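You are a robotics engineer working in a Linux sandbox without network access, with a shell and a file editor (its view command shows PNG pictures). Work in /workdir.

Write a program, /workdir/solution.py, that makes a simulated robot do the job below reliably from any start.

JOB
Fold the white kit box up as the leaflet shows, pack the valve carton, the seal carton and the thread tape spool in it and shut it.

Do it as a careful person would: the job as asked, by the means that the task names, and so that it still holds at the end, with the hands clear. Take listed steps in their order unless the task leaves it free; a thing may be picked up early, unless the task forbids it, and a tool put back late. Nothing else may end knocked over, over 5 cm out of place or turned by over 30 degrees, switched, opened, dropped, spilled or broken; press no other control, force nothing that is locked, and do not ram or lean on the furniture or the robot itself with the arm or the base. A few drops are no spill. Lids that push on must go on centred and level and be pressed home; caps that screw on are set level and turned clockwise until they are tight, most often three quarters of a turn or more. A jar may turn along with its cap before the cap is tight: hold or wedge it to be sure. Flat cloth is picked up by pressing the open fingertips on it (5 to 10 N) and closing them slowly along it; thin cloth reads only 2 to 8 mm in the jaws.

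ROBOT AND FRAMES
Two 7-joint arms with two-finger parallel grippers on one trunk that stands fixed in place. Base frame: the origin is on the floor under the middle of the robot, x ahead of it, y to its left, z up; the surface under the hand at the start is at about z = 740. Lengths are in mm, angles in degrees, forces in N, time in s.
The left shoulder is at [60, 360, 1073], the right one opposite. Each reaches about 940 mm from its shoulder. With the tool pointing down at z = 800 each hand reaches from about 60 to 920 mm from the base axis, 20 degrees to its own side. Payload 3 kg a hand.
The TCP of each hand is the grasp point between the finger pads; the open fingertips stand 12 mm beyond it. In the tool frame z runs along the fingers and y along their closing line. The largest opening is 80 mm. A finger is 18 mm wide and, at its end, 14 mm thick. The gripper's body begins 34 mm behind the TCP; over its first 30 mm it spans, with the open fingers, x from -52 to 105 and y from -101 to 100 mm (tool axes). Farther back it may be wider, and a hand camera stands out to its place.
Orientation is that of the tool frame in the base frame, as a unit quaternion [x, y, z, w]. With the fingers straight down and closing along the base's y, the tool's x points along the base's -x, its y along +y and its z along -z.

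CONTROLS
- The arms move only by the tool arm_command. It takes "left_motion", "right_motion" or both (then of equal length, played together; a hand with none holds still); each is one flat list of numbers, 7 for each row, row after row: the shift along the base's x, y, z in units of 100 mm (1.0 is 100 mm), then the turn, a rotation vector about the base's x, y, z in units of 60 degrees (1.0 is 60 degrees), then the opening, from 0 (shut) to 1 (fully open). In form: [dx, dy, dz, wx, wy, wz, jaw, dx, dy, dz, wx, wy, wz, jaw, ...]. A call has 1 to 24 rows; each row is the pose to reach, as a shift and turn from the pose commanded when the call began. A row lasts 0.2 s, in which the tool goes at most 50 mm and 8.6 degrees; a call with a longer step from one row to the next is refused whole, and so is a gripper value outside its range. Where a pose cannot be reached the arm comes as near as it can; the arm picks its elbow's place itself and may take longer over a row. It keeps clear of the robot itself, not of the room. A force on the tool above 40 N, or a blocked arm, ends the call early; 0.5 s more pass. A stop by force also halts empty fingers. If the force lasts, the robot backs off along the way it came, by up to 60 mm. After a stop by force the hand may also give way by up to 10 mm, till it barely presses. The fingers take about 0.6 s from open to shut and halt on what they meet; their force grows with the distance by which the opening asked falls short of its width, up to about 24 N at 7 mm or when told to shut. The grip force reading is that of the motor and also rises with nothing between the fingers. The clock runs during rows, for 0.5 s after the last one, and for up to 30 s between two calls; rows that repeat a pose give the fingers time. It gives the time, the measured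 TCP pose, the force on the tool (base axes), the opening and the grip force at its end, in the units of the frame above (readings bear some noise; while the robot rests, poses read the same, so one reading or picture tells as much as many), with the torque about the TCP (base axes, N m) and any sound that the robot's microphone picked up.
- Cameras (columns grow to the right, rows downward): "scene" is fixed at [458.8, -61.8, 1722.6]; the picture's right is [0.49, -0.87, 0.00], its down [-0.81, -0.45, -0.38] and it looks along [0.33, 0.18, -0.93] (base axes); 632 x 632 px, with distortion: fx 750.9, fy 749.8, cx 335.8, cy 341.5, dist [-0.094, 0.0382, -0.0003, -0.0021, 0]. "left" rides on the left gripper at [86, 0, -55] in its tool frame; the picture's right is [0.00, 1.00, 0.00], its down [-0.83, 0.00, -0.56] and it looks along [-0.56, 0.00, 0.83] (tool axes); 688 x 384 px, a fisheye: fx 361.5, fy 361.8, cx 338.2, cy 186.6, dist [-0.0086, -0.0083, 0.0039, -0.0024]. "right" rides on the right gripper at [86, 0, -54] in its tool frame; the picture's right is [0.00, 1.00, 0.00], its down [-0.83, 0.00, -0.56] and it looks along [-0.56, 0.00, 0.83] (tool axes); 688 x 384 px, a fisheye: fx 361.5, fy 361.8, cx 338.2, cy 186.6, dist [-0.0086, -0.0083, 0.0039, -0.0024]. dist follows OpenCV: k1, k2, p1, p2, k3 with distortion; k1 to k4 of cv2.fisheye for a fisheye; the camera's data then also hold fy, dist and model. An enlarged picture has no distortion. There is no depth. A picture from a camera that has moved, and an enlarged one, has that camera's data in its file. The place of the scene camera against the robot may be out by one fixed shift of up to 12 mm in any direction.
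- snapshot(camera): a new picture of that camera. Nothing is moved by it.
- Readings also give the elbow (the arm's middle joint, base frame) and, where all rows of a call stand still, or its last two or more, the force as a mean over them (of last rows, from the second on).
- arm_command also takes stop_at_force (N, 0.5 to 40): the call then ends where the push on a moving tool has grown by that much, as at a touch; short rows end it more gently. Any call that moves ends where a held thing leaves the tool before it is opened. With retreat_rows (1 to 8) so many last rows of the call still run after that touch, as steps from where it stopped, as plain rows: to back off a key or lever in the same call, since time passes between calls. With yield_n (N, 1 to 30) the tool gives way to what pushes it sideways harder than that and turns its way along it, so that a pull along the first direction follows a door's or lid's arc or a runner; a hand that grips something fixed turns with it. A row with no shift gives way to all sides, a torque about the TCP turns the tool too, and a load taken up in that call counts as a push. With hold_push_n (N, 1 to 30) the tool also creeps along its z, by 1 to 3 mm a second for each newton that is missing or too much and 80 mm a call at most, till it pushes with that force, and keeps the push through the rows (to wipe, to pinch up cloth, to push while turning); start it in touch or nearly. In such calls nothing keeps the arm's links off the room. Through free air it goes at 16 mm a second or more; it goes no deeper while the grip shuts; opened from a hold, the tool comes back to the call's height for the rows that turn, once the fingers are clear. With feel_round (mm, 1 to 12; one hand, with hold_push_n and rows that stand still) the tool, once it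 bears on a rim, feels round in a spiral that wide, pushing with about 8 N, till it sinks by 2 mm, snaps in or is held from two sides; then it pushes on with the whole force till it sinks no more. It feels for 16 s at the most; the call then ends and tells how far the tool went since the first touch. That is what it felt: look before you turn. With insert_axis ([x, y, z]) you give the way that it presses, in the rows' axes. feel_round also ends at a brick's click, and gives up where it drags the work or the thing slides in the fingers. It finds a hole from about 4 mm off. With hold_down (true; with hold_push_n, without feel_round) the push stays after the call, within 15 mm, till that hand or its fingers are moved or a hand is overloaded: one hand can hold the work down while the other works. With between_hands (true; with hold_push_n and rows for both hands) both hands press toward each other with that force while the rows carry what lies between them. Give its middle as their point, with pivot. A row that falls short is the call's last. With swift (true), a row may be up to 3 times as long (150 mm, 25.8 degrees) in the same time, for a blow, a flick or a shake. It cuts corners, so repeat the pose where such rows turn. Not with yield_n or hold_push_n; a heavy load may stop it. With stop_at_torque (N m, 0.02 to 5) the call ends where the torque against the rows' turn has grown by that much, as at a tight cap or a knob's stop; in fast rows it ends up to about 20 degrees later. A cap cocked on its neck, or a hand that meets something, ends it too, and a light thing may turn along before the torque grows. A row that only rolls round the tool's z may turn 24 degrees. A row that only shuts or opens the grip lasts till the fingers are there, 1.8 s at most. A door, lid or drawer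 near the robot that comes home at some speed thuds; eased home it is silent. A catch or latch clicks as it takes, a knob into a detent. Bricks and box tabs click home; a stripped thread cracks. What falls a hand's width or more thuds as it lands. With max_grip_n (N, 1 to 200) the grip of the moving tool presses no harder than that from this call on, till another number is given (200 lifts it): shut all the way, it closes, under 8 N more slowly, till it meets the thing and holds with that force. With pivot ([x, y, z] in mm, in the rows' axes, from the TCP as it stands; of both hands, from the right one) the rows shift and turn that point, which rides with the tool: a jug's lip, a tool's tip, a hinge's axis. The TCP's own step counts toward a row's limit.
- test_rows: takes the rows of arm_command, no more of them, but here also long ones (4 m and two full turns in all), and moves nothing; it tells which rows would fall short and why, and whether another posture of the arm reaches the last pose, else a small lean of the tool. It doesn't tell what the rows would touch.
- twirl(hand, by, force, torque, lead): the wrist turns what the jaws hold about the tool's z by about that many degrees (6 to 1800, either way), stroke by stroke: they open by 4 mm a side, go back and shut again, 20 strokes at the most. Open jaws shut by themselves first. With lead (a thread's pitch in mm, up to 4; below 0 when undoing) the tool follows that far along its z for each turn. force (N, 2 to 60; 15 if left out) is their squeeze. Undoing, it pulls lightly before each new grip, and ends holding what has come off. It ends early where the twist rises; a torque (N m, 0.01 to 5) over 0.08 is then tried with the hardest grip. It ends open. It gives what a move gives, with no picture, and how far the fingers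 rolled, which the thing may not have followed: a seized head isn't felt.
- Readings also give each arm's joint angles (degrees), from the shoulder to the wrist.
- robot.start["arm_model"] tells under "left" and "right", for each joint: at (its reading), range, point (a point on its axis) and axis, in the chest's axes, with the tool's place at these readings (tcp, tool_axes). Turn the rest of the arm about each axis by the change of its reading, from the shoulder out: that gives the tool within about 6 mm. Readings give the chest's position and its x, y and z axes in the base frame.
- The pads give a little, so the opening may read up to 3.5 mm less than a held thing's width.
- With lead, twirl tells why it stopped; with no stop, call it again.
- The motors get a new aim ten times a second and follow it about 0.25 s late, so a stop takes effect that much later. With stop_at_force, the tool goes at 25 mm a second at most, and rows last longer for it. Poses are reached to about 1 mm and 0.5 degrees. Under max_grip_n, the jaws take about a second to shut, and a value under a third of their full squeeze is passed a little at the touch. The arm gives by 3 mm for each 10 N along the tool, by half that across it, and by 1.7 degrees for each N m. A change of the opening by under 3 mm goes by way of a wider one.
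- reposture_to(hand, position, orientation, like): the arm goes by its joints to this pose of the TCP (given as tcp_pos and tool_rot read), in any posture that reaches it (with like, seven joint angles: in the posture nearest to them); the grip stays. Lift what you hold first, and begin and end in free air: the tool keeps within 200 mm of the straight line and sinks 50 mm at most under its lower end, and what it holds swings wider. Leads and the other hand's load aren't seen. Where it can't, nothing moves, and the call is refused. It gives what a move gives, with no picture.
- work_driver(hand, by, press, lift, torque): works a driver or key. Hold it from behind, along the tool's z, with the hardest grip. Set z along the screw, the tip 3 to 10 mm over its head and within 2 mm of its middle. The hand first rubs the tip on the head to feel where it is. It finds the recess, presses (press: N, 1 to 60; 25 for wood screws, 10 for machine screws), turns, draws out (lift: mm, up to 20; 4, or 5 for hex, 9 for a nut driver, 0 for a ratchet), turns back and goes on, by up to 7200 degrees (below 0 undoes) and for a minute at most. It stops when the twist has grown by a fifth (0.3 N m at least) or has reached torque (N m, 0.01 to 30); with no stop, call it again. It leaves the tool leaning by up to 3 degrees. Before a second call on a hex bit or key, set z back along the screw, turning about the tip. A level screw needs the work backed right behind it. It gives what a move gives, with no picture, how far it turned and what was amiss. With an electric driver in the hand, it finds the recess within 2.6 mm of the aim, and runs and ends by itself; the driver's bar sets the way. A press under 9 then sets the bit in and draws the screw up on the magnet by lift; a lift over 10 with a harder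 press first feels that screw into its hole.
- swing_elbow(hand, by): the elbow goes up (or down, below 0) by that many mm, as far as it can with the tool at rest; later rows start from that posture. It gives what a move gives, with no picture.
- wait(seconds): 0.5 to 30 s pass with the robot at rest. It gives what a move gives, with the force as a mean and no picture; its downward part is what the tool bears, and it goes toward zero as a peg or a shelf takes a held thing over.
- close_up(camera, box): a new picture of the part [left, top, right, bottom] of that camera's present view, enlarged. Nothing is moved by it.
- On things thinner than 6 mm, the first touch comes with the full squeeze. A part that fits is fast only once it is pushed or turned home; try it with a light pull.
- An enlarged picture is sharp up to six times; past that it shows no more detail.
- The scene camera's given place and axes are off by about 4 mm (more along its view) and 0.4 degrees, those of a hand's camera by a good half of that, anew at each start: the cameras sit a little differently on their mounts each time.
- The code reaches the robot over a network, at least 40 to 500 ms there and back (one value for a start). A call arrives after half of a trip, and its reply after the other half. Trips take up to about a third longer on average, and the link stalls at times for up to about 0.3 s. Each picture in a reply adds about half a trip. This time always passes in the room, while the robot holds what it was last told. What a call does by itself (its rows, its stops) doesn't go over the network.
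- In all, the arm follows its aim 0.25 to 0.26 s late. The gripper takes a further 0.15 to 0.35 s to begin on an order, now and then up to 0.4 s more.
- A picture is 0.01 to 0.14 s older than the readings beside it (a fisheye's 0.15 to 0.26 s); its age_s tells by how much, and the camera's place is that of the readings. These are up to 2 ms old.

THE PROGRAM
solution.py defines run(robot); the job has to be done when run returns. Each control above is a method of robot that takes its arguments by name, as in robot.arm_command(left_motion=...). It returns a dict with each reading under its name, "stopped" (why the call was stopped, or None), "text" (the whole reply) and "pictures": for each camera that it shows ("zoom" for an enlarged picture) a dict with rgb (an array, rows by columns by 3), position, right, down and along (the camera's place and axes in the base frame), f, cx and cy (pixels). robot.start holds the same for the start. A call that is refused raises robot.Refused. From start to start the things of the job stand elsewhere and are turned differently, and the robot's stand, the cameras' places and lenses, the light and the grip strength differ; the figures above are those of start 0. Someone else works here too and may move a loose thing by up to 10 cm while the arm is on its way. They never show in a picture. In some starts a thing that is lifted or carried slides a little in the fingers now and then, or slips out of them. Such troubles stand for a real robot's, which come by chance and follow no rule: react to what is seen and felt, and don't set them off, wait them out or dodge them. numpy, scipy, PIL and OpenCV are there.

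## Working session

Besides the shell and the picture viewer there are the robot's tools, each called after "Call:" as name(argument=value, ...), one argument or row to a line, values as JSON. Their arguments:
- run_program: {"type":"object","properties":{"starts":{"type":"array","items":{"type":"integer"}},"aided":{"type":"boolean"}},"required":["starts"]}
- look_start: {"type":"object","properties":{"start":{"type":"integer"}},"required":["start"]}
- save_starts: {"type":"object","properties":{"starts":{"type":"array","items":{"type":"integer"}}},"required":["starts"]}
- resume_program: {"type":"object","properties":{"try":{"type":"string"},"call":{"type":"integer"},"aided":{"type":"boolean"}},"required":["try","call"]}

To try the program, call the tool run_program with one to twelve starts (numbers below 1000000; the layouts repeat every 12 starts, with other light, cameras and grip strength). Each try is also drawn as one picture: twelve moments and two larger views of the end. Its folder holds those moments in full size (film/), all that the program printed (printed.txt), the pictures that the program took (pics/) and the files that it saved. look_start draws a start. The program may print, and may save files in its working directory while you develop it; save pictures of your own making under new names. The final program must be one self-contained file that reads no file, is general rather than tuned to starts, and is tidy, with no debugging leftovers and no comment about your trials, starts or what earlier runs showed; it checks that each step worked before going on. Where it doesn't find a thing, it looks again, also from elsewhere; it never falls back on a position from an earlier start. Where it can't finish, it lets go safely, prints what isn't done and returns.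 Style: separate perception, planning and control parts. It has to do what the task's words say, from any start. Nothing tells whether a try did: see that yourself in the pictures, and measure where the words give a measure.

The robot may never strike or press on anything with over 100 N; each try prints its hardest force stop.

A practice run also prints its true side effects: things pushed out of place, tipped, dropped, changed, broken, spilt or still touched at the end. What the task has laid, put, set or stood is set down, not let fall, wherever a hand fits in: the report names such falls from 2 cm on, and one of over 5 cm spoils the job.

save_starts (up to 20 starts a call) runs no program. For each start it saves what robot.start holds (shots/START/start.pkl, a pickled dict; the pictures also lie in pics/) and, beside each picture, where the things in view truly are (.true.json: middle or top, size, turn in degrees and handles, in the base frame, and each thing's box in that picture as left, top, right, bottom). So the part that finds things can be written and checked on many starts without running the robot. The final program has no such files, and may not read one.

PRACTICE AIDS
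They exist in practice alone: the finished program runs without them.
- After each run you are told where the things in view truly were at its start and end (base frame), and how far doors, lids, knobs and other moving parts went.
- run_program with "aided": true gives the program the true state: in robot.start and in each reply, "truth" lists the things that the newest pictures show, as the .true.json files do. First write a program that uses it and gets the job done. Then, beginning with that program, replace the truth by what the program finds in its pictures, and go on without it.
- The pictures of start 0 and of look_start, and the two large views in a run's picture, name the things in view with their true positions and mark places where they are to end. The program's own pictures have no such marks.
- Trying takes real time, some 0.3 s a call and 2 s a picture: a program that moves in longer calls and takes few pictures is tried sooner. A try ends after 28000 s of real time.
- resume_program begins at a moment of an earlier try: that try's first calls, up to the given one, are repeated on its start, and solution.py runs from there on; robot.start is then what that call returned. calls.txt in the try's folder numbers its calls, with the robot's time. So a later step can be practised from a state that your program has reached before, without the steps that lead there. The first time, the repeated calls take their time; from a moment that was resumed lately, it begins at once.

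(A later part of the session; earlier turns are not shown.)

```bash
cd /workdir && cat src/5_job.py
```

```text
# ------------------------------------------------------------------------------------------------
# The job
# ------------------------------------------------------------------------------------------------

Step = namedtuple("Step", "name done act tries vital", defaults=(4, True))


class Unfinished(Exception):
    """The job cannot go on."""


class Job:
    """The steps of the leaflet, the packing and the shutting. Each action notes what it expects
    of the box; the look that follows it measures the box, and that decides whether it is done."""

    def __init__(self, robot):
        self.arms = Arms(robot)
        self.eyes = Eyes(robot)
        self.box = self.last_seen = None
        self.edge = None
        self.touched = set()
        self.packed = {}
        self.placing = Step("bring the blank to the table's edge", self.at_work_place,
                            self.bring_to_edge, tries=8)

    def steps(self):
        def folded(least, *names):
            return lambda: all(self.box.angles[name] >= least for name in names)

        def pinching(fold, pinch, least):
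            return Step(f"fold the {pinch.panel} in", folded(least, pinch.panel),
                        lambda: fold(pinch))

        def packing(item):
            return Step(f"pack the {item.name}", lambda: item in self.packed,
                        lambda: self.pack(item), tries=6)

        return [
            self.placing,
            Step("start the far side", folded(15, "far side"), self.start_far_side),
            Step("start the near side", folded(15, "near side"), self.start_near_side),
            Step("stand the sides up", folded(85, "far side", "near side"), self.stand_sides),
            *[pinching(self.fold_front_ear, ear_pinch(sx, "front"), 72) for sx in SIDE_NAME],
            Step("raise the front wall", folded(22, "front wall"), self.raise_front),
            Step("roll the front wall over and lock it", self.front_locked, self.lock_front),
            Step("press the tabs home", self.tabs_home, self.seat_tabs, vital=False),
            *[pinching(self.fold_back_ear, ear_pinch(sx, "back"), 72) for sx in SIDE_NAME],
            Step("raise the back wall", folded(22, "back wall"), self.raise_back),
            *[pinching(self.fold_lid_part, wing_pinch(sx), 38) for sx in SIDE_NAME],
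            pinching(self.fold_lid_part, FLAP_PINCH, 52),
            *[packing(item) for item in ITEMS],
            Step("bring the lid over with its wings inside", self.wings_inside, self.swing_lid),
            Step("tuck the flap in and press the lid home", self.lid_home, self.shut_lid),
            Step("push the box back from the table's edge", self.on_table, self.push_back),
        ]

    def run(self):
        todo = self.steps()
        try:
            self.survey()
            while todo:
                self.complete(todo[0])
                todo.pop(0)
        except (Unfinished, Setback, self.arms.robot.Refused) as trouble:
            self.arms.let_go()
            print(f"Stopped: {trouble}. Not done: {'; '.join(step.name for step in todo)}.")

    def complete(self, step):
        for _ in range(step.tries):
            if step.done():
                return
            try:
                step.act()
            except Setback as setback:
                print(f"Setback in the step '{step.name}': {setback}")
                self.arms.let_go()
            self.look()
            if not (step is self.placing or self.front_up() or self.at_work_place(slack=5)):
                self.complete(self.placing)
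        if not step.done():
            if step.vital:
                raise Unfinished(f"the step '{step.name}' did not work")
            print(f"Not confirmed: {step.name}.")

    # Looking

    def views(self, poses):
        try:
            self.arms.hover(265, **poses)
        except Setback:
            for hand, pose in poses.items():
                self.arms.find_way(hand, pose, 265)
        self.arms.raise_elbows()
        self.arms.wait(0.5)
        return [self.eyes.view(hand, self.arms.pose(hand)) for hand in HANDS]

    def survey(self):
        """Find the table's edge and the blank, looking from this side and from beyond them."""
        for x, y in ((640, 110), (600, 200), (660, 20)):
            near = self.views(viewpoints(Frame((x, y), 0), back=0, height=330))
            far = self.views(viewpoints(Frame((x, y), 0), back=-80, height=290, turn=180))
            edge = find_table_edge(far)
            self.box = self.last_seen = edge and find_blank(near + far, edge, self.eyes.mounts)
            if self.box:
                self.edge = find_table_edge(far) or edge
                return
        raise Unfinished("the flat blank is not to be seen")

    def look(self):
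        """Measure the box and see what is in it. The slope of the far side and the wing behind
        the lid show only from beyond the box; more views follow while it is not made out."""
        views = []
        for back, height, turn in ((55, 265, 0), (-55, 265, 180), (20, 340, 0)):
            views += self.views(viewpoints(self.box, back, height, turn))
            if self.touched & {"far side", "lid"} and len(views) == 2:
                continue
            if box := track_box(views, self.edge, (self.box, self.last_seen), self.touched):
                break
        else:
            raise Unfinished("the box is not to be made out")
        self.box, self.last_seen, self.touched = box, box, set()
        if self.front_up() and box.angles["back wall"] < 70:
            self.packed = {item: seen for item in ITEMS
                           if (seen := sight_packed(item, views[:2], self.edge, box))}

    def expect(self, angles):
        self.box = self.box.folded(angles)
        self.touched |= set(angles)

    # What counts as done

    def at_work_place(self, slack=1):
        goal = work_place(self.edge)
        misses = [*goal.local(self.box.centre)[:2], wrap(self.box.yaw - goal.yaw)]
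        return np.all(np.abs(misses) < slack * np.array([3, 12, 1.5]))

    def front_up(self):
        return self.box.angles["front wall"] > 80

    def front_locked(self):
        return self.front_up() and front_curl(self.box) > 130

    def tabs_home(self):
        return self.arms.clicks >= 2

    def wings_inside(self):
        angles = self.box.angles
        return (angles["back wall"] > 80 and angles["lid"] > 42
                and min(angles["near wing"], angles["far wing"]) > 78)

    def lid_home(self):
        return self.box.angles["back wall"] > 85 and lid_slope(self.box) < 2

    def on_table(self):
        return self.edge.local(self.box.centre)[0] > BASE_X + 5

    # Folding

    def hold(self, hand, touch, force, height=100):
        self.arms.travel(height, **{hand: touch.moved(Z * 10)})
        self.arms.press(force, **{hand: touch})

    def stand_aside(self, hand):
        self.arms.hover(265, **{hand: aside(hand)})

    def hold_tray(self):
        self.arms.travel(slow=45, left=hold_far_side(self.box, 50))
        if not 1 < self.arms.jaws("left", 0) < 8:
            raise Setback("the far side is not between the fingers")

    def release_tray(self):
        self.arms.jaws("left", 40)
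        self.arms.rise(40, "left")

    def bring_to_edge(self):
        goal = work_place(self.edge)
        if self.box.angles["far side"] < 70:
            self.drag_blank(goal)
        else:
            self.hold_tray()
            self.box = self.box.placed(goal)
            self.arms.move(step=7, turn=3, left=hold_far_side(goal, 0))
            self.release_tray()

    def drag_blank(self, goal):
        arms, box = self.arms, self.box
        arms.travel(slow=30, **{hand: DRAG[hand].pose(box, 9) for hand in HANDS})
        arms.press(6, **{hand: DRAG[hand].pose(box) for hand in HANDS})
        depth = {hand: arms.aim[hand].position - DRAG[hand].pose(box).position for hand in HANDS}
        self.box = box.placed(goal)
        arms.move(step=7, **{hand: [DRAG[hand].pose(box.toward(goal, share)).moved(depth[hand])
                                    for share in (0.25, 0.5, 0.75, 1)] for hand in HANDS})
        arms.rise(30, *HANDS)

    def prise(self, hand, prise):
        self.arms.move(step=4, turn=3, **{hand: prise.tilt()})
        self.arms.move(step=15, turn=6, **{hand: prise.leave()})

    def start_far_side(self):
        """Pressing on the overhang lifts the far side off the table, so a finger gets under it."""
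        arms, box, prise = self.arms, self.box, Prise(self.box, 1)
        self.expect({"far side": 26})
        arms.travel(slow=30, left=prise.hook(60, 60, 12, OPEN), right=LEVER.pose(box, 12))
        arms.move(step=4, right=LEVER.pose(box, -14))
        under = SIDE_HEIGHT - 11
        arms.move(step=8, left=[prise.hook(60, 25, 12, OPEN), prise.hook(under, 25, 12, OPEN),
                                prise.hook(under, 28, 18)])
        arms.move(right=[LEVER.pose(box, above) for above in (-8, -3, 17, 77)])
        self.prise("left", prise)

    def start_near_side(self):
        arms, prise = self.arms, Prise(self.box, -1)
        self.stand_aside("left")
        self.expect({"near side": 26})
        arms.travel(slow=40, right=prise.hook(64, -5, 34))
        under = SIDE_HEIGHT - 8
        arms.move(step=6, right=[prise.hook(under, -5, 34), prise.hook(under, 1, 28)])
        self.prise("right", prise)

    def stand_sides(self):
        """Both sides are folded far over, against each other, so that they spring back upright."""
        arms, box = self.arms, self.box

        def both(angles, **offsets):
            return {hand: [push_side(box, sx, angle, **offsets) for angle in angles]
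                    for hand, sx in zip(HANDS, SIDE_NAME)}

        start = max(19, min(box.angles["far side"], box.angles["near side"]) - 4)
        self.expect({"far side": 90, "near side": 90,
                     **{name: box.angles[name] for name in PANELS if name.endswith("ear")}})
        arms.travel(**{hand: path[0] for hand, path in both([start], off=12).items()})
        arms.move(step=5, **both([start, *steps(start, 145, 5), *steps(145, SIDES_OVER, 1.5)]))
        arms.wait(8)
        arms.move(**both(steps(SIDES_OVER, 70, 8)))
        arms.move(**both([70], off=10, above=50))

    def fold_by_pinch(self, hand, pinch, back):
        """Grip a panel, coming from `back` behind it, and fold it past its resting angle. One that
        is bent the wrong way is gathered in by the closing jaws."""
        arms, box = self.arms, self.box
        start = max(box.angles[pinch.panel], box.angles[pinch.panel] / 2)
        self.expect({pinch.panel: pinch.rest})
        arms.travel(260, **{hand: pinch.pose(box, start, pinch.gap, back)}, slow=30)
        arms.creep(**{hand: pinch.pose(box, start, pinch.gap)})
        if not 1 < arms.jaws(hand, 0) < 8:
            raise Setback(f"the {pinch.panel} is not between the fingers")
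        arms.move(carrying=True, **{hand: pinch.arc(box, start, pinch.overfold)})
        arms.wait(pinch.dwell)
        arms.move(carrying=True, **{hand: pinch.arc(box, pinch.overfold, pinch.rest)})
        free = pinch.gap - 31
        arms.jaws(hand, free)
        arms.move(step=20, **{hand: pinch.pose(box, pinch.rest, free, 45)})

    def fold_front_ear(self, pinch):
        self.hold_tray()
        self.fold_by_pinch("right", pinch, 20)
        self.release_tray()

    def fold_back_ear(self, pinch):
        self.hold("right", hold_front_wall(self.box), 6)
        self.fold_by_pinch("left", pinch, 20)
        self.arms.rise(20, "right")

    def fold_lid_part(self, pinch):
        self.hold("right", hold_front_wall(self.box), 6)
        self.fold_by_pinch("left", pinch, 38)
        self.arms.rise(20, "right")

    def raise_front(self):
        """The front strip is hooked where it overhangs the table and creased at its foot."""
        arms, box = self.arms, self.box
        arms.travel(left=HOLD_BASE.pose(box, 10), right=lift_front(box, -78, -2, 128, -23))
        arms.press(7.5, left=HOLD_BASE.pose(box))
        self.expect({"front wall": 30})
        arms.move(step=5, right=[lift_front(box, -78, -2, 106, -23),
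                                 lift_front(box, -78, 5, 106, -23), lift_front(box, -78, 16, 106)])
        arms.move(step=8, right=[lift_front(box, -40, 17, 106)] + [
            lift_front(box, -15, angle, np.interp(angle, [18, 60], [106, 101]),
                       gap=np.interp(angle, [18, 60], [OPEN, 40]))
            for angle in (18, 30, 45, 60, 66)])
        free = lift_front(box, -15, 40, 135, gap=50)
        arms.move(step=15, right=[lift_front(box, -15, angle, 103, gap=50) for angle in (60, 45)]
                  + [free, free.moved(box.axes @ [0, -50, 30])])
        arms.rise(70, "left")

    def lock_front(self):
        arms, box, roll = self.arms, self.box, RollOver(self.box)
        start, curl = box.angles["front wall"], front_curl(box)
        self.hold_tray()
        self.expect({"front wall": 90, "wall top": 81, "inner wall": 98, **TRAY})
        self.box = self.box.folded({"near front ear": 90, "far front ear": 90})
        try:
            if curl < 35:
                arms.travel(right=roll.behind(start).moved(box.axes @ [0, -25, 0]))
                arms.move(step=8, right=[roll.behind(a) for a in (start, *steps(start, 90, 15))])
                arms.move(step=4, right=roll.over())
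                arms.move(step=6, turn=6, right=roll.down())
            elif curl < 130 or start < 78:
                path = roll.gather()
                arms.travel(150, right=path[0])
                arms.creep(guard=15, right=path + roll.down(125))
            else:
                arms.travel(right=roll.astride())
            for _ in range(3):
                arms.move(right=roll.shut())
                arms.move(turn=1.5, right=roll.rock())
                if arms.pose("right").gap < 11:
                    break
        finally:
            arms.jaws("right", OPEN)
            arms.rise(75, "right")
        self.release_tray()

    def seat_tabs(self):
        """A press on the wall's top sends the tabs home that did not click by themselves."""
        self.stand_aside("left")
        for x in (-40, 40):
            self.hold("right", hold_front_wall(self.box, x), 8)
            self.arms.rise(20, "right")
            if self.tabs_home():
                return
        self.look()
        self.lock_front()

    def raise_back(self):
        """The tray is tipped up on its back wall and set down again, which lifts the lid."""
        arms, box, goal = self.arms, self.box, lid_place(self.edge)
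        self.stand_aside("right")
        arms.travel(left=tip_tray(box, 0, 36))
        if not 6 < arms.jaws("left", 0) < 14:
            raise Setback("the front wall is not between the fingers")
        self.expect({"back wall": 33})
        arms.move(carrying=True, left=[tip_tray(box, angle, 0) for angle in steps(0, 90, 7)])
        arms.wait(8)
        arms.move(carrying=True, left=[tip_tray(box, angle, 0) for angle in steps(90, 0, 7)])
        self.box = self.box.placed(goal)
        arms.move(step=10, turn=3, left=tip_tray(goal, 0, 0))
        arms.jaws("left", 36)
        arms.move(left=[tip_tray(goal, 0, 36, 70), goal.pose([0, 50, 265], DOWN, 36)])

    # Packing

    def sight(self, item):
        """What the right hand's camera shows of a thing, from where it is."""
        self.arms.wait(0.5)
        return sight_item(item, self.eyes.view("right", self.arms.pose("right")), self.edge,
                          lambda place: self.edge.local(place.centre)[0] > 0)

    def find(self, item):
        sightings = []
        for pose in ITEM_VIEWPOINTS:
            self.arms.hover(265, right=pose)
            if seen := self.sight(item):
                if seen.misfit < 12:
                    return seen
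                sightings.append(seen)
        if not sightings:
            raise Setback(f"the {item.name} is not to be seen")
        return min(sightings, key=lambda seen: seen.misfit)

    def reach_over(self, item):
        """Bring the open jaws over a thing, until it is seen to lie still below them."""
        arms, seen = self.arms, None
        for _ in range(8):
            lying, place, _ = seen or self.find(item)
            if fetch := fetch_item(lying, place):
                touch, pull = fetch
                self.hold("right", touch, 4)
                arms.move(step=5, right=arms.aim["right"].moved(pull))
                arms.move(step=10, right=arms.aim["right"].moved(Z * 40 + unit(pull) * 10))
                seen = None
                continue
            arms.travel(110, right=grip_item(lying, place, lying.height + 40, lying.width + 16))
            seen = self.sight(item)
            if seen and seen.place.distance(place) + abs(wrap(seen.place.yaw - place.yaw, 180)) < 5:
                return seen
        raise Setback(f"the {item.name} does not lie still within reach")

    def pack(self, item):
        arms = self.arms
        self.stand_aside("left")
        item, place, _ = self.reach_over(item)
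        arms.creep(right=[grip_item(item, place, height, item.width + 16)
                          for height in (item.height + 15, GRIP_HEIGHT)])
        if abs(arms.jaws("right", 0, grip=16) - item.width) > 5:
            raise Setback(f"the {item.name} is not between the fingers")
        try:
            self.carry(item, place, free_slot(item, self.box, self.packed.values()))
        except Setback:
            if abs(arms.pose("right").gap - item.width) < 5:
                arms.lower("right", GRIP_HEIGHT + TIP)
            raise
        arms.jaws("right", item.width + 6, grip=200)
        arms.rise(75, "right")

    def carry(self, item, place, slot):
        """Take the held thing to its slot and down until it bears. Where it meets something on the
        way down, a place nearer the middle of the tray is tried."""
        arms = self.arms
        arms.move(step=15, carrying=True, right=grip_item(item, place, 45, 0))
        arms.move(step=25, carrying=True,
                  right=route("right", arms.aim["right"], grip_item(item, slot, CARRY_HEIGHT, 0),
                              CARRY_HEIGHT + TIP))
        arms.wait(0.5)
        pose = arms.pose("right")
        if abs(pose.gap - item.width) > 5:
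            raise Setback(f"the {item.name} has slipped from the fingers")
        offset = held_offset(item, self.eyes.view("right", pose), pose, CARRY_HEIGHT - GRIP_HEIGHT)
        for inward, leeway in ((0, 10), (0.1, 25), (0.3, 25), (0.6, 25)):
            over, down = (grip_item(item, slot.toward(self.box, inward), height, 0).moved(-offset)
                          for height in (CARRY_HEIGHT, LOWEST_IN_TRAY))
            arms.move(step=10, carrying=True, right=over)
            arms.move(step=5, guard=4, carrying=True, right=down)
            if arms.pose("right").distance(down) < leeway:
                return

    # Shutting

    def swing_lid(self):
        if lid_place(self.edge).local(self.box.centre)[1] < -40:
            self.push(-Y, lid_place(self.edge))
            self.look()
        arms, box = self.arms, self.box
        sides = dict(zip(HANDS, SIDE_NAME))
        start = min(box.angles["far wing"], box.angles["near wing"]) - 4
        arms.travel(215, **{hand: push_wing(box, sx, box.angles, start, 18)
                            for hand, sx in sides.items()})
        arms.move(step=4, **{hand: [push_wing(box, sx, box.angles, wing)
                                    for wing in (start, *steps(start, WINGS_IN, 5))]
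                             for hand, sx in sides.items()})
        self.box = box.placed(Frame(box.world([0, -72, 0]), box.yaw))
        self.expect({"back wall": 90, "lid": 61, "near wing": 88, "far wing": 88})
        self.box = self.box.folded({"near back ear": 90, "far back ear": 90})
        arms.creep(step=10, guard=15, **{hand: swing_lid(box, sx) for hand, sx in sides.items()})
        arms.move(step=3, **{hand: arms.aim[hand].moved(box.axes[:, 0] * sx * 10)
                             for hand, sx in sides.items()})
        arms.move(step=20, **{hand: arms.aim[hand].moved(box.axes @ [0, 30, 70]) for hand in HANDS})

    def shut_lid(self):
        arms, box = self.arms, self.box
        arms.travel(190, left=back_up(box, 10))
        arms.move(step=3, left=back_up(box))
        self.expect({"back wall": 90, "lid": 90, "flap": 90})
        if lid_slope(box) > 12:
            stages = tuck_stages(box)
            arms.travel(190, slow=40, right=tuck_flap(box, *stages[0], 8))
            arms.move(step=3, right=[tuck_flap(box, *stage) for stage in stages])
            free = tuck_flap(box, 12, 95, 3)
            arms.move(step=6, right=[free, free.moved(Z * 35)])
        arms.travel(125, right=press_lid(box, 100))
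        arms.move(step=4, guard=9, right=press_lid(box, RIM - 4))
        arms.move(step=10, right=press_lid(box, 100), left=back_up(box, 10, 45))

    def push_back(self):
        along = self.edge.local(self.box.centre)[1]
        self.push(-X, Frame(self.edge.world([BASE_X + 25, along, 0]), self.edge.yaw))

    def push(self, outward, goal):
        """Push the box to a place by the wall that faces this way."""
        arms, box = self.arms, self.box
        self.stand_aside("left")
        arms.travel(right=push_wall(box, outward, 12))
        self.box = box.placed(goal)
        arms.creep(guard=15, right=[push_wall(box, outward), push_wall(goal, outward)])
        arms.move(step=12, right=[push_wall(goal, outward, 15, above) for above in (0, 55)])


def run(robot):
    Job(robot).run()
```

```bash
cd /workdir && cat src/4_control.py; cat B
```

```text
# ------------------------------------------------------------------------------------------------
# Control
# ------------------------------------------------------------------------------------------------

class Setback(Exception):
    """A move did not go as planned; the step is to be looked at and tried again."""


class Arms:
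    """Runs paths of poses on one or both arms."""

    ROWS_PER_CALL = 24
    GIVE = 0.45  # mm for each newton that a fingertip presses
    PLAY = 1.5  # within which a slow move reaches its aim
    ELBOW_UP = [0, 0, 0, 130, 0, 50, 0]

    def __init__(self, robot):
        self.robot = robot
        self.reading = robot.start
        self.aim = {hand: self.pose(hand) for hand in HANDS}
        self.clicks = 0

    def pose(self, hand):
        return Pose(self.reading[f"{hand}_tcp_pos"],
                    Rotation.from_quat(self.reading[f"{hand}_tool_rot"]).as_matrix(),
                    np.clip(self.reading[f"{hand}_finger_gap"], 0, OPEN))

    def force(self, hand):
        return np.array(self.reading[f"{hand}_ft_force"])

    def take(self, reading):
        self.reading = reading
        self.clicks += str(reading.get("heard")).count("click")

    def wait(self, seconds):
        if seconds:
            self.take(self.robot.wait(seconds=seconds))

    def rows(self, paths, step, turn):
        """Cut the paths, played side by side, into rows of at most this step and turn."""
        paths = {hand: path if isinstance(path, list) else [path] for hand, path in paths.items()}
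        rows = {hand: [self.aim[hand]] for hand in paths}
        for i in range(max(map(len, paths.values()))):
            legs = {hand: (rows[hand][-1], path[min(i, len(path) - 1)])
                    for hand, path in paths.items()}
            count = int(np.ceil(max(max(a.distance(b) / step, a.turn(b) / turn, 0.5)
                                    for a, b in legs.values())))
            for hand, (a, b) in legs.items():
                rows[hand] += [a.toward(b, (k + 1) / count) for k in range(count)]
        return {hand: poses[1:] for hand, poses in rows.items()}

    def command(self, rows, options):
        """One call of the robot; it tells why that was stopped, if it was."""
        motions = {}
        for hand, poses in rows.items():
            aim = self.aim[hand]
            motions[f"{hand}_motion"] = [
                float(value) for pose in poses
                for value in (*(pose.position - aim.position) / 100,
                              *turn_between(aim.axes, pose.axes) / 60,
                              np.clip(pose.gap / OPEN, 0, 1))]
        self.take(self.robot.arm_command(**motions, **options))
        self.aim.update({hand: poses[-1] for hand, poses in rows.items()})
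        stopped = self.reading["stopped"]
        worst_miss = 0.0
        for hand in HANDS:
            reached = self.pose(hand).moved(gap=self.aim[hand].gap)
            short = any(key.startswith(f"{hand} hand out of reach") for key in self.reading)
            if short and not stopped:
                miss = reached.distance(self.aim[hand]) + reached.turn(self.aim[hand])
                worst_miss = max(worst_miss, miss)
            if short or (stopped and (hand in rows or f"({hand} hand" in stopped)):
                self.aim[hand] = reached
        if worst_miss > 12:
            raise Setback("a pose is out of reach")
        return stopped

    def move(self, step=40, turn=8, guard=None, grip=None, carrying=False, **paths):
        """Follow the paths. With a guard, stop at a touch of that force and return False."""
        options = {key: value for key, value in (("stop_at_force", guard), ("max_grip_n", grip))
                   if value}
        rows = self.rows(paths, step, turn)
        done, total = 0, len(next(iter(rows.values())))
        while done < total:
            chunk = {hand: poses[done:done + self.ROWS_PER_CALL] for hand, poses in rows.items()}
            stopped = self.command(chunk, options)
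            if not stopped:
                done += self.ROWS_PER_CALL
            elif "left the tool" in stopped:
                if carrying:
                    raise Setback(stopped)
                reached = min(done + int(stopped.split()[3]), total - 1)
                rest = {hand: poses[reached:] for hand, poses in rows.items()}
                return self.move(step, turn, guard, grip, **rest)
            elif guard:
                return False
            else:
                raise Setback(stopped)
        return True

    def creep(self, step=5, guard=7, **paths):
        """Follow the paths slowly through what should be free air. Moves count from the aim, so
        a miss at the end of so slow a one shows that the aim has drifted, and corrects it."""
        if not self.move(step=step, guard=guard, **paths):
            raise Setback("something is in the way")
        for hand in paths:
            miss = self.pose(hand).position - self.aim[hand].position
            if np.linalg.norm(miss) > self.PLAY and np.linalg.norm(self.force(hand)) < 2.5:
                self.aim[hand] = self.aim[hand].moved(miss - unit(miss) * self.PLAY)

    def hover(self, height, **goals):
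        self.move(**{hand: route(hand, self.aim[hand], goal, height)
                     for hand, goal in goals.items()})

    def travel(self, height=100, slow=70, **goals):
        """Go over everything to the goals, feeling the way down the last stretch."""
        self.hover(height, **goals)
        self.move(step=25, **{
            hand: goal.moved(Z * min(slow, self.aim[hand].position[2] - goal.position[2]))
            for hand, goal in goals.items()})
        self.creep(**goals)

    def press(self, force, **touches):
        """From just above these touching poses, press down with a force."""
        self.move(step=4, **{hand: pose.moved(-Z * force * self.GIVE)
                             for hand, pose in touches.items()})
        for _ in range(4):
            lack = {hand: force - self.force(hand)[2] for hand in touches}
            if max(map(abs, lack.values())) < 1.5:
                return
            self.move(**{hand: self.aim[hand].moved(-Z * np.clip(0.9 * self.GIVE * newtons, -4, 3))
                         for hand, newtons in lack.items()})
        if min(self.force(hand)[2] for hand in touches) < force / 3:
            raise Setback("there is nothing under the fingers")

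    def jaws(self, hand, gap, grip=None):
        """Set the opening, give the fingers time, and tell the opening that they reached."""
        self.move(grip=grip, **{hand: [self.aim[hand].moved(gap=gap)] * 4})
        return self.pose(hand).gap

    def rise(self, by, *hands):
        self.move(step=12, **{hand: self.aim[hand].moved(Z * by) for hand in hands})

    def lower(self, hand, height):
        """Straight down to this height above the table, or until what the hand holds bears."""
        aim = self.aim[hand]
        self.move(step=5, guard=4, **{hand: aim.moved(Z * (TABLE_Z + height - aim.position[2]))})

    def reposture(self, hand, pose):
        """Go to a pose by the joints, with the elbow up. The hand has to be in free air."""
        gap = self.aim[hand].gap
        try:
            self.take(self.robot.reposture_to(
                hand=hand, position=pose.position.tolist(), like=self.ELBOW_UP,
                orientation=Rotation.from_matrix(pose.axes).as_quat().tolist()))
        except self.robot.Refused:
            return
        self.aim[hand] = (self.pose(hand) if self.reading["stopped"] else pose).moved(gap=gap)

    def raise_elbows(self):
        """Undo a drift of the elbows to the side."""
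        for hand in HANDS:
            if abs(self.reading[f"{hand}_joint angles"][2]) > 30:
                self.reposture(hand, self.aim[hand])

    def find_way(self, hand, goal, height):
        """Hover over a goal; an arm that gets stuck is first drawn in and given a new posture."""
        try:
            self.hover(height, **{hand: goal})
        except Setback:
            aim = self.aim[hand]
            inward = unit([*(SHOULDER[hand] - aim.position[:2]), 0])
            self.move(step=20, **{hand: aim.moved(inward * 60 + Z * 60)})
            self.reposture(hand, goal)
            self.hover(height, **{hand: goal})

    def let_go(self):
        """Open jaws that hold something and draw low hands back along their fingers."""
        for hand in HANDS:
            try:
                held = self.pose(hand).gap
                if held > self.aim[hand].gap + 1.2:
                    self.jaws(hand, min(OPEN, held + (20 if held < 30 else 6)), grip=200)
                aim = self.aim[hand]
                if aim.position[2] < TABLE_Z + 200:
                    self.move(step=6, guard=15, **{hand: aim.moved(Z * 25 - aim.axes[:, 2] * 30)})
            except Setback:
                continue

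#!/usr/bin/env python
"""B [final] [truth] [nopics] [last=N] [run=R step=N] [NAME=value ...]"""
import sys,glob,json,ast
a=[x for x in sys.argv[1:] if '=' not in x]; kw=dict(x.split('=',1) for x in sys.argv[1:] if '=' in x)
s=''.join(open(f).read() for f in sorted(glob.glob('/workdir/src/[0-9]*.py')))
if 'final' not in a:
    st=None
    if 'run' in kw:
        d=glob.glob('/workdir/runs/%03d_start%s'%(int(kw['run'].split('@')[0]),(kw['run'].split('@')+['*'])[1]))[0]; st=[x for x in map(json.loads,open(d+'/state.jsonl')) if x['i']==int(kw['step'])][0]
        c=[l.split()[0] for l in open(d+'/calls.txt') if float(l.split()[1])<=st['t']+.051]; print('resume',d.split('/')[-1],c[-1])
    s+=f"\nTRUTH={'truth' in a}; PICS={'nopics' not in a}; FIRST={kw.get('step',0)}; LAST={kw.get('last',99)}; STATE={st!r}\n"
    s+=''.join(f'{k}={v}\n' for k,v in kw.items() if k.isupper())+open('/workdir/dev/hook.py').read()
ast.parse(s); open('/workdir/solution.py','w').write(s)
```

```bash
cd /workdir && cp -r src tmp/src_ctx5 && ./B && cat S F | head -60
```

```text
#!/usr/bin/env python
"""S [runs]: one line per start: retries, clicks, worst vision error, troubles"""
import glob,re,sys,os,collections
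ds=sorted(glob.glob('/workdir/runs/*')); ids=[i for x in sys.argv[1:] for i in range(int(x.split('-')[0]),int(x.split('-')[-1])+1)] or [int(ds[-1].split('/')[-1][:3])]
for d in [d for d in ds if int(d.split('/')[-1][:3]) in ids]:
    if not os.path.exists(d+'/log.txt'): print(d.split('/')[-1],'printed:',open(d+'/printed.txt').read().strip()); continue
    n=collections.Counter(); step=-1; e=[0]; sup=[]; bad=[]; cl=[]; F=(0,0); yaw=''; A={}
    for l in open(d+'/log.txt'):
        if l.startswith('=='): step=int(l.split()[1])
        if l.startswith('look'):
            n[step]+=1; sup.append(float(re.search(r'sup (\S+)',l)[1])); m=re.search(r'ERR (\S+?),(\S+?),',l)
            if m: e.append(max(abs(float(m[1])),abs(float(m[2]))))
            if step==18: yaw=l.split()[2]
            for k in {1:['RS'],2:['LS'],3:['RS','LS'],4:['RFE'],5:['LFE'],6:['FW'],9:['RBE'],10:['LBE'],11:['BW'],12:['RW'],13:['LW'],14:['FL'],18:['LID']}.get(step,[]):
                m=re.search(r' %s=(\S+)'%k,l); A.setdefault(step,[]).append(m[1] if m else '?')
        cl+=[step]*l.count('click') if 'HEARD' in l else []
        for m in re.finditer(r' F(-?[\d.]+),(-?[\d.]+),(-?[\d.]+)',l): F=max(F,(round(sum(float(x)**2 for x in m.groups())**.5),step))
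        if re.search('PRINT|passed its|block|BAD|thud',l): bad.append(f'   {step} '+l.strip()[:170])
    print(d.split('/')[-1],'last',step,'tries',{k:v for k,v in n.items() if v>1 or k==8},'click',cl,'err',max(e),'sup',min(sup or [0]),'F',F,'yaw18',yaw,' '.join('/'.join(v) for v in A.values())); 
    for b in bad[:8]: print(b)
#!/bin/bash
# filtered log
./L "$@" | sed -E "s/ g7[6-9]\.[0-9]//g; s/(valve|seal |threa) [0-9,]+,75[23] y-?[0-9]+ t[0-9]+ ?//g" | grep -vE "\|l( g[0-9.]*)? \|r \| ?$" | cut -c1-${W:-170}
```

Call:
run_program(
  starts=[132,133,134,135,136,137,138,139,140,141,142,143],
  aided=true,
)

```text
start 132: the program ran to its end; ended at 1008 s after 448 calls; force stops 0; side effects: none; picture: runs/061_start132/film.png
truly, at the start (base frame, mm): white kit box middle [703.0, 132.0, 741.0], turned 4.0 degrees; valve carton middle [878.0, -72.0, 750.0], turned -50.0 degrees; white kit box inside top [703.0, 134.0, 743.0], turned 4.0 degrees; seal carton middle [789.0, -182.0, 750.0], turned -87.0 degrees; thread tape spool middle [663.0, -193.0, 749.0], turned -80.0 degrees; white kit box left back ear middle [582.0, 242.0, 741.0], turned to 0.0 degrees (shut 90.0, open 0.0); white kit box left lid wing middle [584.0, 359.0, 741.0], turned to 0.0 degrees (shut 90.0, open 0.0); white kit box back wall middle [694.0, 250.0, 741.0], turned to 0.0 degrees (shut 90.0, open 0.0); white kit box lid middle [687.0, 363.0, 741.0], turned to -0.0 degrees (shut 90.0, open 0.0); white kit box left side middle [590.0, 124.0, 741.0], turned to -0.0 degrees (shut 90.0, open 0.0); white kit box left front ear middle [598.0, 7.0, 741.0], turned to -0.0 degrees (shut 90.0, open 0.0); white kit box inner wall middle [715.0, -45.0, 741.0], turned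 to 0.0 degrees (shut 90.0, open 0.0); white kit box lid flap middle [679.0, 471.0, 741.0], turned to -0.0 degrees (shut 90.0, open 0.0); white kit box right back ear middle [807.0, 257.0, 741.0], turned to 0.0 degrees (shut 90.0, open 0.0); white kit box right lid wing middle [789.0, 373.0, 741.0], turned to 0.0 degrees (shut 90.0, open 0.0); white kit box wall top middle [713.0, -16.0, 741.0], turned to 0.0 degrees (shut 90.0, open 0.0)
truly, at the end (base frame, mm): white kit box middle [643.0, 78.0, 741.0], turned 1.0 degrees; white kit box wall top middle [644.0, -10.0, 795.0], turned to 81.5 degrees (shut 90.0, open 0.0); white kit box front wall middle [644.0, -14.0, 768.0], turned to 89.5 degrees (shut 90.0, open 0.0); white kit box inner wall middle [644.0, -7.0, 769.0], turned to 97.7 degrees (shut 90.0, open 0.0); white kit box lid flap middle [644.0, -2.0, 770.0], turned to 87.8 degrees (shut 90.0, open 0.0); white kit box back wall middle [642.0, 170.0, 768.0], turned to 88.7 degrees (shut 90.0, open 0.0); white kit box lid middle [643.0, 84.0, 793.0], turned to 92.2 degrees (shut 90.0, open 0.0); white kit box left lid wing middle [561.0, 80.0, 772.0], turned to 88.1 degrees (shut 90.0, open 0.0); white kit box left side middle [557.0, 77.0, 768.0], turned to 89.9 degrees (shut 90.0, open 0.0); white kit box right lid wing middle [726.0, 82.0, 772.0], turned to 88.0 degrees (shut 90.0, open 0.0); white kit box right side middle [730.0, 79.0, 768.0], turned to 89.4 degrees (shut 90.0, open 0.0); kit box leaflet middle [987.0, 218.0, 873.0], turned -92.0 degrees
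truly, parts that move: white kit box left back ear turns from 90 (shut) to 0 (open) degrees: 0 at the start, -40.4 to 147.8 on the way, 89.5 at the end; white kit box left lid wing turns from 90 (shut) to 0 (open) degrees: 0 at the start, 0 to 102.4 on the way, 88.1 at the end; white kit box back wall turns from 90 (shut) to 0 (open) degrees: 0 at the start, -0.3 to 90.4 on the way, 88.7 at the end; white kit box lid turns from 90 (shut) to 0 (open) degrees: -0 at the start, -1.7 to 92.2 on the way, 92.2 at the end; white kit box left side turns from 90 (shut) to 0 (open) degrees: -0 at the start, -1.2 to 151.3 on the way, 89.9 at the end; white kit box left front ear turns from 90 (shut) to 0 (open) degrees: -0 at the start, -39.9 to 148.3 on the way, 89.6 at the end; white kit box inner wall turns from 90 (shut) to 0 (open) degrees: 0 at the start, 0 to 100.1 on the way, 97.7 at the end; white kit box lid flap turns from 90 (shut) to 0 (open) degrees: -0 at the start, -0 to 117 on the way, 87.8 at the end
Setback in the step 'pack the valve carton': stopped in row 3 (right hand): the held thing left the tool; the commanded pose is now the measured one

start 133: the program ran to its end; ended at 1019 s after 448 calls; force stops 0; side effects: none; picture: runs/061_start133/film.png
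truly, at the start (base frame, mm): white kit box middle [663.0, 141.0, 741.0], turned 15.0 degrees; valve carton middle [850.0, -106.0, 750.0], turned -79.0 degrees; white kit box inside top [662.0, 142.0, 743.0], turned 15.0 degrees; seal carton middle [762.0, -113.0, 750.0], turned -107.0 degrees; thread tape spool middle [681.0, -159.0, 749.0], turned -98.0 degrees; white kit box left back ear middle [523.0, 225.0, 741.0], turned to 0.0 degrees (shut 90.0, open 0.0); white kit box left side middle [553.0, 112.0, 741.0], turned to -0.0 degrees (shut 90.0, open 0.0); white kit box back wall middle [632.0, 255.0, 741.0], turned to 0.0 degrees (shut 90.0, open 0.0); white kit box left lid wing middle [503.0, 341.0, 741.0], turned to 0.0 degrees (shut 90.0, open 0.0); white kit box lid middle [603.0, 364.0, 741.0], turned to -0.0 degrees (shut 90.0, open 0.0); white kit box left front ear middle [584.0, -2.0, 741.0], turned to -0.0 degrees (shut 90.0, open 0.0); white kit box front wall middle [693.0, 26.0, 741.0], turned to -0.0 degrees (shut 90.0, open 0.0); white kit box right back ear middle [742.0, 283.0, 741.0], turned to 0.0 degrees (shut 90.0, open 0.0); white kit box right side middle [772.0, 170.0, 741.0], turned to -0.0 degrees (shut 90.0, open 0.0); white kit box wall top middle [701.0, -2.0, 741.0], turned to 0.0 degrees (shut 90.0, open 0.0); white kit box right lid wing middle [702.0, 394.0, 741.0], turned to 0.0 degrees (shut 90.0, open 0.0)
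truly, at the end (base frame, mm): white kit box wall top middle [644.0, -24.0, 795.0], turned to 81.0 degrees (shut 90.0, open 0.0); white kit box front wall middle [644.0, -28.0, 768.0], turned to 89.5 degrees (shut 90.0, open 0.0); white kit box inner wall middle [644.0, -20.0, 769.0], turned to 98.1 degrees (shut 90.0, open 0.0); white kit box lid flap middle [644.0, -17.0, 768.0], turned to 88.8 degrees (shut 90.0, open 0.0); white kit box back wall middle [644.0, 156.0, 768.0], turned to 90.0 degrees (shut 90.0, open 0.0); white kit box lid middle [644.0, 69.0, 792.0], turned to 91.5 degrees (shut 90.0, open 0.0); white kit box left lid wing middle [561.0, 67.0, 771.0], turned to 88.0 degrees (shut 90.0, open 0.0); white kit box left side middle [557.0, 65.0, 768.0], turned to 89.8 degrees (shut 90.0, open 0.0); white kit box right side middle [731.0, 64.0, 768.0], turned to 89.4 degrees (shut 90.0, open 0.0)
truly, parts that move: white kit box left back ear turns from 90 (shut) to 0 (open) degrees: 0 at the start, -39.1 to 148 on the way, 89.6 at the end; white kit box left side turns from 90 (shut) to 0 (open) degrees: -0 at the start, -2.5 to 150.9 on the way, 89.8 at the end; white kit box back wall turns from 90 (shut) to 0 (open) degrees: 0 at the start, -0.6 to 90.1 on the way, 90 at the end; white kit box left lid wing turns from 90 (shut) to 0 (open) degrees: 0 at the start, 0 to 99.3 on the way, 88 at the end; white kit box lid turns from 90 (shut) to 0 (open) degrees: -0 at the start, -2.1 to 91.5 on the way, 91.5 at the end; white kit box left front ear turns from 90 (shut) to 0 (open) degrees: -0 at the start, -38.6 to 148.4 on the way, 89.6 at the end; white kit box front wall turns from 90 (shut) to 0 (open) degrees: -0 at the start, -0.1 to 90.5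 on the way, 89.5 at the end; white kit box right back ear turns from 90 (shut) to 0 (open) degrees: 0 at the start, -33 to 147.8 on the way, 89.6 at the end
Setback in the step 'pack the valve carton': stopped in row 2 (right hand): the held thing left the tool; the commanded pose is now the measured one

start 134: the program ran to its end; ended at 1041 s after 440 calls; force stops 0; side effects: none; picture: runs/061_start134/film.png
truly, at the start (base frame, mm): white kit box middle [721.0, 161.0, 741.0], turned -7.0 degrees; valve carton middle [879.0, -146.0, 750.0], turned -59.0 degrees; white kit box inside top [721.0, 162.0, 743.0], turned -7.0 degrees; seal carton middle [764.0, -115.0, 750.0], turned -74.0 degrees; thread tape spool middle [657.0, -157.0, 749.0], turned -48.0 degrees; white kit box left side middle [608.0, 174.0, 741.0], turned to -0.0 degrees (shut 90.0, open 0.0); white kit box left back ear middle [622.0, 290.0, 741.0], turned to 0.0 degrees (shut 90.0, open 0.0); white kit box left front ear middle [595.0, 57.0, 741.0], turned to -0.0 degrees (shut 90.0, open 0.0); white kit box back wall middle [735.0, 278.0, 741.0], turned to -0.0 degrees (shut 90.0, open 0.0); white kit box inner wall middle [700.0, -16.0, 741.0], turned to 0.0 degrees (shut 90.0, open 0.0); white kit box front wall middle [707.0, 43.0, 741.0], turned to -0.0 degrees (shut 90.0, open 0.0); white kit box left lid wing middle [646.0, 406.0, 741.0], turned to 0.0 degrees (shut 90.0, open 0.0); white kit box wall top middle [703.0, 13.0, 741.0], turned to 0.0 degrees (shut 90.0, open 0.0); white kit box lid middle [748.0, 390.0, 741.0], turned to -0.0 degrees (shut 90.0, open 0.0); white kit box right side middle [833.0, 147.0, 741.0], turned to -0.0 degrees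 (shut 90.0, open 0.0); white kit box right back ear middle [847.0, 264.0, 741.0], turned to 0.0 degrees (shut 90.0, open 0.0)
truly, at the end (base frame, mm): white kit box wall top middle [644.0, -13.0, 795.0], turned to 80.3 degrees (shut 90.0, open 0.0); white kit box front wall middle [644.0, -16.0, 768.0], turned to 89.6 degrees (shut 90.0, open 0.0); white kit box inner wall middle [644.0, -9.0, 770.0], turned to 98.8 degrees (shut 90.0, open 0.0); white kit box lid flap middle [644.0, -5.0, 768.0], turned to 86.8 degrees (shut 90.0, open 0.0); white kit box back wall middle [644.0, 168.0, 768.0], turned to 88.2 degrees (shut 90.0, open 0.0); white kit box lid middle [644.0, 82.0, 792.0], turned to 93.1 degrees (shut 90.0, open 0.0); white kit box left lid wing middle [561.0, 79.0, 772.0], turned to 88.1 degrees (shut 90.0, open 0.0); white kit box left side middle [558.0, 75.0, 768.0], turned to 90.0 degrees (shut 90.0, open 0.0); white kit box right side middle [731.0, 76.0, 768.0], turned to 89.6 degrees (shut 90.0, open 0.0); kit box leaflet middle [993.0, 153.0, 873.0], turned -96.0 degrees
truly, parts that move: white kit box left side turns from 90 (shut) to 0 (open) degrees: -0 at the start, -2.5 to 152.3 on the way, 90 at the end; white kit box left back ear turns from 90 (shut) to 0 (open) degrees: 0 at the start, -44.3 to 147.9 on the way, 89.5 at the end; white kit box left front ear turns from 90 (shut) to 0 (open) degrees: -0 at the start, -43.9 to 148.2 on the way, 89.6 at the end; white kit box back wall turns from 90 (shut) to 0 (open) degrees: -0 at the start, -0.4 to 90.5 on the way, 88.2 at the end; white kit box inner wall turns from 90 (shut) to 0 (open) degrees: 0 at the start, 0 to 109.8 on the way, 98.8 at the end; white kit box front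 wall turns from 90 (shut) to 0 (open) degrees: -0 at the start, -0 to 90.5 on the way, 89.6 at the end; white kit box left lid wing turns from 90 (shut) to 0 (open) degrees: 0 at the start, 0 to 104.4 on the way, 88.1 at the end; white kit box wall top turns from 90 (shut) to 0 (open) degrees: 0 at the start, 0 to 97.7 on the way, 80.3 at the end

start 135: the program ran to its end; ended at 935 s after 419 calls; force stops 0; side effects: none; picture: runs/061_start135/film.png
truly, at the start (base frame, mm): white kit box middle [703.0, 162.0, 741.0], turned 24.0 degrees; valve carton middle [843.0, -149.0, 750.0], turned -60.0 degrees; white kit box inside top [703.0, 164.0, 743.0], turned 24.0 degrees; seal carton middle [715.0, -105.0, 750.0], turned -107.0 degrees; thread tape spool middle [709.0, -192.0, 749.0], turned -99.0 degrees; white kit box left back ear middle [553.0, 224.0, 741.0], turned to 0.0 degrees (shut 90.0, open 0.0); white kit box left lid wing middle [515.0, 335.0, 741.0], turned to 0.0 degrees (shut 90.0, open 0.0); white kit box left side middle [600.0, 116.0, 741.0], turned to -0.0 degrees (shut 90.0, open 0.0); white kit box back wall middle [656.0, 270.0, 741.0], turned to -0.0 degrees (shut 90.0, open 0.0); white kit box lid middle [610.0, 374.0, 741.0], turned to -0.0 degrees (shut 90.0, open 0.0); white kit box left front ear middle [648.0, 9.0, 741.0], turned to -0.0 degrees (shut 90.0, open 0.0); white kit box lid flap middle [566.0, 473.0, 741.0], turned to 0.0 degrees (shut 90.0, open 0.0); white kit box right back ear middle [759.0, 315.0, 741.0], turned to 0.0 degrees (shut 90.0, open 0.0); white kit box right lid wing middle [703.0, 418.0, 741.0], turned to 0.0 degrees (shut 90.0, open 0.0); white kit box front wall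 middle [751.0, 54.0, 741.0], turned to -0.0 degrees (shut 90.0, open 0.0); white kit box right side middle [807.0, 208.0, 741.0], turned to -0.0 degrees (shut 90.0, open 0.0)
truly, at the end (base frame, mm): white kit box wall top middle [643.0, -13.0, 795.0], turned to 80.0 degrees (shut 90.0, open 0.0); white kit box front wall middle [643.0, -16.0, 768.0], turned to 89.6 degrees (shut 90.0, open 0.0); white kit box inner wall middle [643.0, -9.0, 770.0], turned to 99.1 degrees (shut 90.0, open 0.0); white kit box lid flap middle [643.0, -5.0, 769.0], turned to 87.7 degrees (shut 90.0, open 0.0); white kit box back wall middle [643.0, 168.0, 768.0], turned to 88.9 degrees (shut 90.0, open 0.0); white kit box lid middle [643.0, 82.0, 793.0], turned to 92.3 degrees (shut 90.0, open 0.0); white kit box left lid wing middle [560.0, 79.0, 772.0], turned to 88.0 degrees (shut 90.0, open 0.0); white kit box left side middle [556.0, 76.0, 768.0], turned to 89.8 degrees (shut 90.0, open 0.0); white kit box right side middle [729.0, 76.0, 768.0], turned to 89.7 degrees (shut 90.0, open 0.0); kit box leaflet middle [988.0, 336.0, 873.0], turned -87.0 degrees
truly, parts that move: white kit box left back ear turns from 90 (shut) to 0 (open) degrees: 0 at the start, -38.4 to 147.8 on the way, 89.6 at the end; white kit box left lid wing turns from 90 (shut) to 0 (open) degrees: 0 at the start, 0 to 105.6 on the way, 88 at the end; white kit box left side turns from 90 (shut) to 0 (open) degrees: -0 at the start, -2.1 to 150.8 on the way, 89.8 at the end; white kit box back wall turns from 90 (shut) to 0 (open) degrees: -0 at the start, -0.3 to 90.5 on the way, 88.9 at the end; white kit box lid turns from 90 (shut) to 0 (open) degrees: -0 at the start, -2.7 to 92.3 on the way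, 92.3 at the end; white kit box left front ear turns from 90 (shut) to 0 (open) degrees: -0 at the start, -38 to 148.1 on the way, 89.6 at the end; white kit box lid flap turns from 90 (shut) to 0 (open) degrees: 0 at the start, 0 to 116.8 on the way, 87.7 at the end; white kit box right back ear turns from 90 (shut) to 0 (open) degrees: 0 at the start, -29.4 to 148 on the way, 89.6 at the end

start 136: the program ran to its end; ended at 1189 s after 453 calls; force stops 0; side effects: none; picture: runs/061_start136/film.png
truly, at the start (base frame, mm): white kit box middle [666.0, 99.0, 741.0], turned 2.0 degrees; valve carton middle [850.0, -210.0, 750.0], turned -75.0 degrees; white kit box inside top [666.0, 101.0, 743.0], turned 2.0 degrees; seal carton middle [740.0, -174.0, 750.0], turned -72.0 degrees; thread tape spool middle [636.0, -191.0, 749.0], turned -74.0 degrees; white kit box left back ear middle [548.0, 212.0, 741.0], turned to 0.0 degrees (shut 90.0, open 0.0); white kit box back wall middle [661.0, 217.0, 741.0], turned to 0.0 degrees (shut 90.0, open 0.0); white kit box left side middle [553.0, 95.0, 741.0], turned to -0.0 degrees (shut 90.0, open 0.0); white kit box left lid wing middle [554.0, 330.0, 741.0], turned to 0.0 degrees (shut 90.0, open 0.0); white kit box lid middle [657.0, 330.0, 741.0], turned to -0.0 degrees (shut 90.0, open 0.0); white kit box right back ear middle [774.0, 221.0, 741.0], turned to 0.0 degrees (shut 90.0, open 0.0); white kit box right side middle [779.0, 103.0, 741.0], turned to -0.0 degrees (shut 90.0, open 0.0); white kit box left front ear middle [557.0, -23.0, 741.0], turned to -0.0 degrees (shut 90.0, open 0.0); white kit box right lid wing middle [760.0, 337.0, 741.0], turned to 0.0 degrees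 (shut 90.0, open 0.0); white kit box front wall middle [670.0, -19.0, 741.0], turned to -0.0 degrees (shut 90.0, open 0.0); white kit box lid flap middle [653.0, 438.0, 741.0], turned to -0.0 degrees (shut 90.0, open 0.0)
truly, at the end (base frame, mm): white kit box middle [645.0, 73.0, 741.0], turned 0.0 degrees; white kit box wall top middle [645.0, -15.0, 795.0], turned to 81.8 degrees (shut 90.0, open 0.0); white kit box front wall middle [645.0, -19.0, 768.0], turned to 89.5 degrees (shut 90.0, open 0.0); white kit box inner wall middle [645.0, -12.0, 769.0], turned to 97.3 degrees (shut 90.0, open 0.0); white kit box lid flap middle [645.0, -7.0, 770.0], turned to 87.5 degrees (shut 90.0, open 0.0); white kit box back wall middle [644.0, 166.0, 768.0], turned to 88.4 degrees (shut 90.0, open 0.0); white kit box lid middle [645.0, 80.0, 793.0], turned to 92.4 degrees (shut 90.0, open 0.0); white kit box left lid wing middle [562.0, 76.0, 772.0], turned to 88.0 degrees (shut 90.0, open 0.0); white kit box left side middle [558.0, 73.0, 768.0], turned to 89.6 degrees (shut 90.0, open 0.0); white kit box right side middle [731.0, 74.0, 768.0], turned to 89.8 degrees (shut 90.0, open 0.0)
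truly, parts that move: white kit box left back ear turns from 90 (shut) to 0 (open) degrees: 0 at the start, -39.2 to 148.4 on the way, 89.5 at the end; white kit box back wall turns from 90 (shut) to 0 (open) degrees: 0 at the start, -0.6 to 90.5 on the way, 88.4 at the end; white kit box left side turns from 90 (shut) to 0 (open) degrees: -0 at the start, -2.3 to 150.9 on the way, 89.6 at the end; white kit box left lid wing turns from 90 (shut) to 0 (open) degrees: 0 at the start, 0 to 107.8 on the way, 88 at the end; white kit box lid turns from 90 (shut) to 0 (open) degrees: -0 at the start, -1.5 to 92.4 on the way, 92.4 at the end; white kit box right back ear turns from 90 (shut) to 0 (open) degrees: 0 at the start, -34.7 to 148.5 on the way, 89.5 at the end; white kit box right side turns from 90 (shut) to 0 (open) degrees: -0 at the start, -0 to 149.9 on the way, 89.8 at the end; white kit box left front ear turns from 90 (shut) to 0 (open) degrees: -0 at the start, -38.8 to 148.3 on the way, 89.6 at the end
Setback in the step 'pack the valve carton': stopped in row 3 (right hand): the held thing left the tool; the commanded pose is now the measured one
Setback in the step 'pack the valve carton': stopped in row 9 (right hand): the held thing left the tool; the commanded pose is now the measured one

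start 137: the program ran to its end; ended at 989 s after 416 calls; force stops 0; side effects: none; picture: runs/061_start137/film.png
truly, at the start (base frame, mm): white kit box middle [664.0, 154.0, 741.0], turned -6.0 degrees; valve carton middle [822.0, -124.0, 750.0], turned -102.0 degrees; white kit box inside top [665.0, 156.0, 743.0], turned -6.0 degrees; seal carton middle [737.0, -137.0, 750.0], turned -102.0 degrees; thread tape spool middle [643.0, -190.0, 749.0], turned -74.0 degrees; white kit box left back ear middle [564.0, 283.0, 741.0], turned to 0.0 degrees (shut 90.0, open 0.0); white kit box back wall middle [676.0, 272.0, 741.0], turned to -0.0 degrees (shut 90.0, open 0.0); white kit box left lid wing middle [586.0, 398.0, 741.0], turned to 0.0 degrees (shut 90.0, open 0.0); white kit box lid middle [688.0, 384.0, 741.0], turned to -0.0 degrees (shut 90.0, open 0.0); white kit box left side middle [552.0, 166.0, 741.0], turned to -0.0 degrees (shut 90.0, open 0.0); white kit box right back ear middle [789.0, 260.0, 741.0], turned to 0.0 degrees (shut 90.0, open 0.0); white kit box right lid wing middle [791.0, 377.0, 741.0], turned to 0.0 degrees (shut 90.0, open 0.0); white kit box lid flap middle [699.0, 492.0, 741.0], turned to 0.0 degrees (shut 90.0, open 0.0); white kit box inner wall middle [646.0, -22.0, 741.0], turned to 0.0 degrees (shut 90.0, open 0.0); white kit box right side middle [777.0, 143.0, 741.0], turned to -0.0 degrees (shut 90.0, open 0.0); white kit box wall top middle [649.0, 7.0, 741.0], turned to 0.0 degrees (shut 90.0, open 0.0)
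truly, at the end (base frame, mm): white kit box wall top middle [645.0, -15.0, 795.0], turned to 80.0 degrees (shut 90.0, open 0.0); white kit box front wall middle [645.0, -18.0, 768.0], turned to 89.6 degrees (shut 90.0, open 0.0); white kit box inner wall middle [645.0, -11.0, 770.0], turned to 99.1 degrees (shut 90.0, open 0.0); white kit box lid flap middle [645.0, -7.0, 768.0], turned to 86.2 degrees (shut 90.0, open 0.0); white kit box back wall middle [644.0, 166.0, 768.0], turned to 87.8 degrees (shut 90.0, open 0.0); white kit box lid middle [645.0, 81.0, 792.0], turned to 93.6 degrees (shut 90.0, open 0.0); white kit box left lid wing middle [562.0, 77.0, 771.0], turned to 88.1 degrees (shut 90.0, open 0.0); white kit box left side middle [558.0, 73.0, 768.0], turned to 89.9 degrees (shut 90.0, open 0.0); white kit box right side middle [731.0, 74.0, 768.0], turned to 89.5 degrees (shut 90.0, open 0.0)
truly, parts that move: white kit box left back ear turns from 90 (shut) to 0 (open) degrees: 0 at the start, -46.3 to 147.4 on the way, 89.5 at the end; white kit box back wall turns from 90 (shut) to 0 (open) degrees: -0 at the start, -0.4 to 90.5 on the way, 87.8 at the end; white kit box left lid wing turns from 90 (shut) to 0 (open) degrees: 0 at the start, 0 to 105.8 on the way, 88.1 at the end; white kit box lid turns from 90 (shut) to 0 (open) degrees: -0 at the start, -3.2 to 93.6 on the way, 93.6 at the end; white kit box left side turns from 90 (shut) to 0 (open) degrees: -0 at the start, -2.9 to 152.9 on the way, 89.9 at the end; white kit box right back ear turns from 90 (shut) to 0 (open) degrees: 0 at the start, -33.2 to 148.2 on the way, 89.6 at the end; white kit box right lid wing turns from 90 (shut) to 0 (open) degrees: 0 at the start, 0 to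 99 on the way, 88 at the end; white kit box lid flap turns from 90 (shut) to 0 (open) degrees: 0 at the start, -0.2 to 117.3 on the way, 86.2 at the end

start 138: the program ran to its end; ended at 954 s after 423 calls; force stops 0; side effects: none; picture: runs/061_start138/film.png
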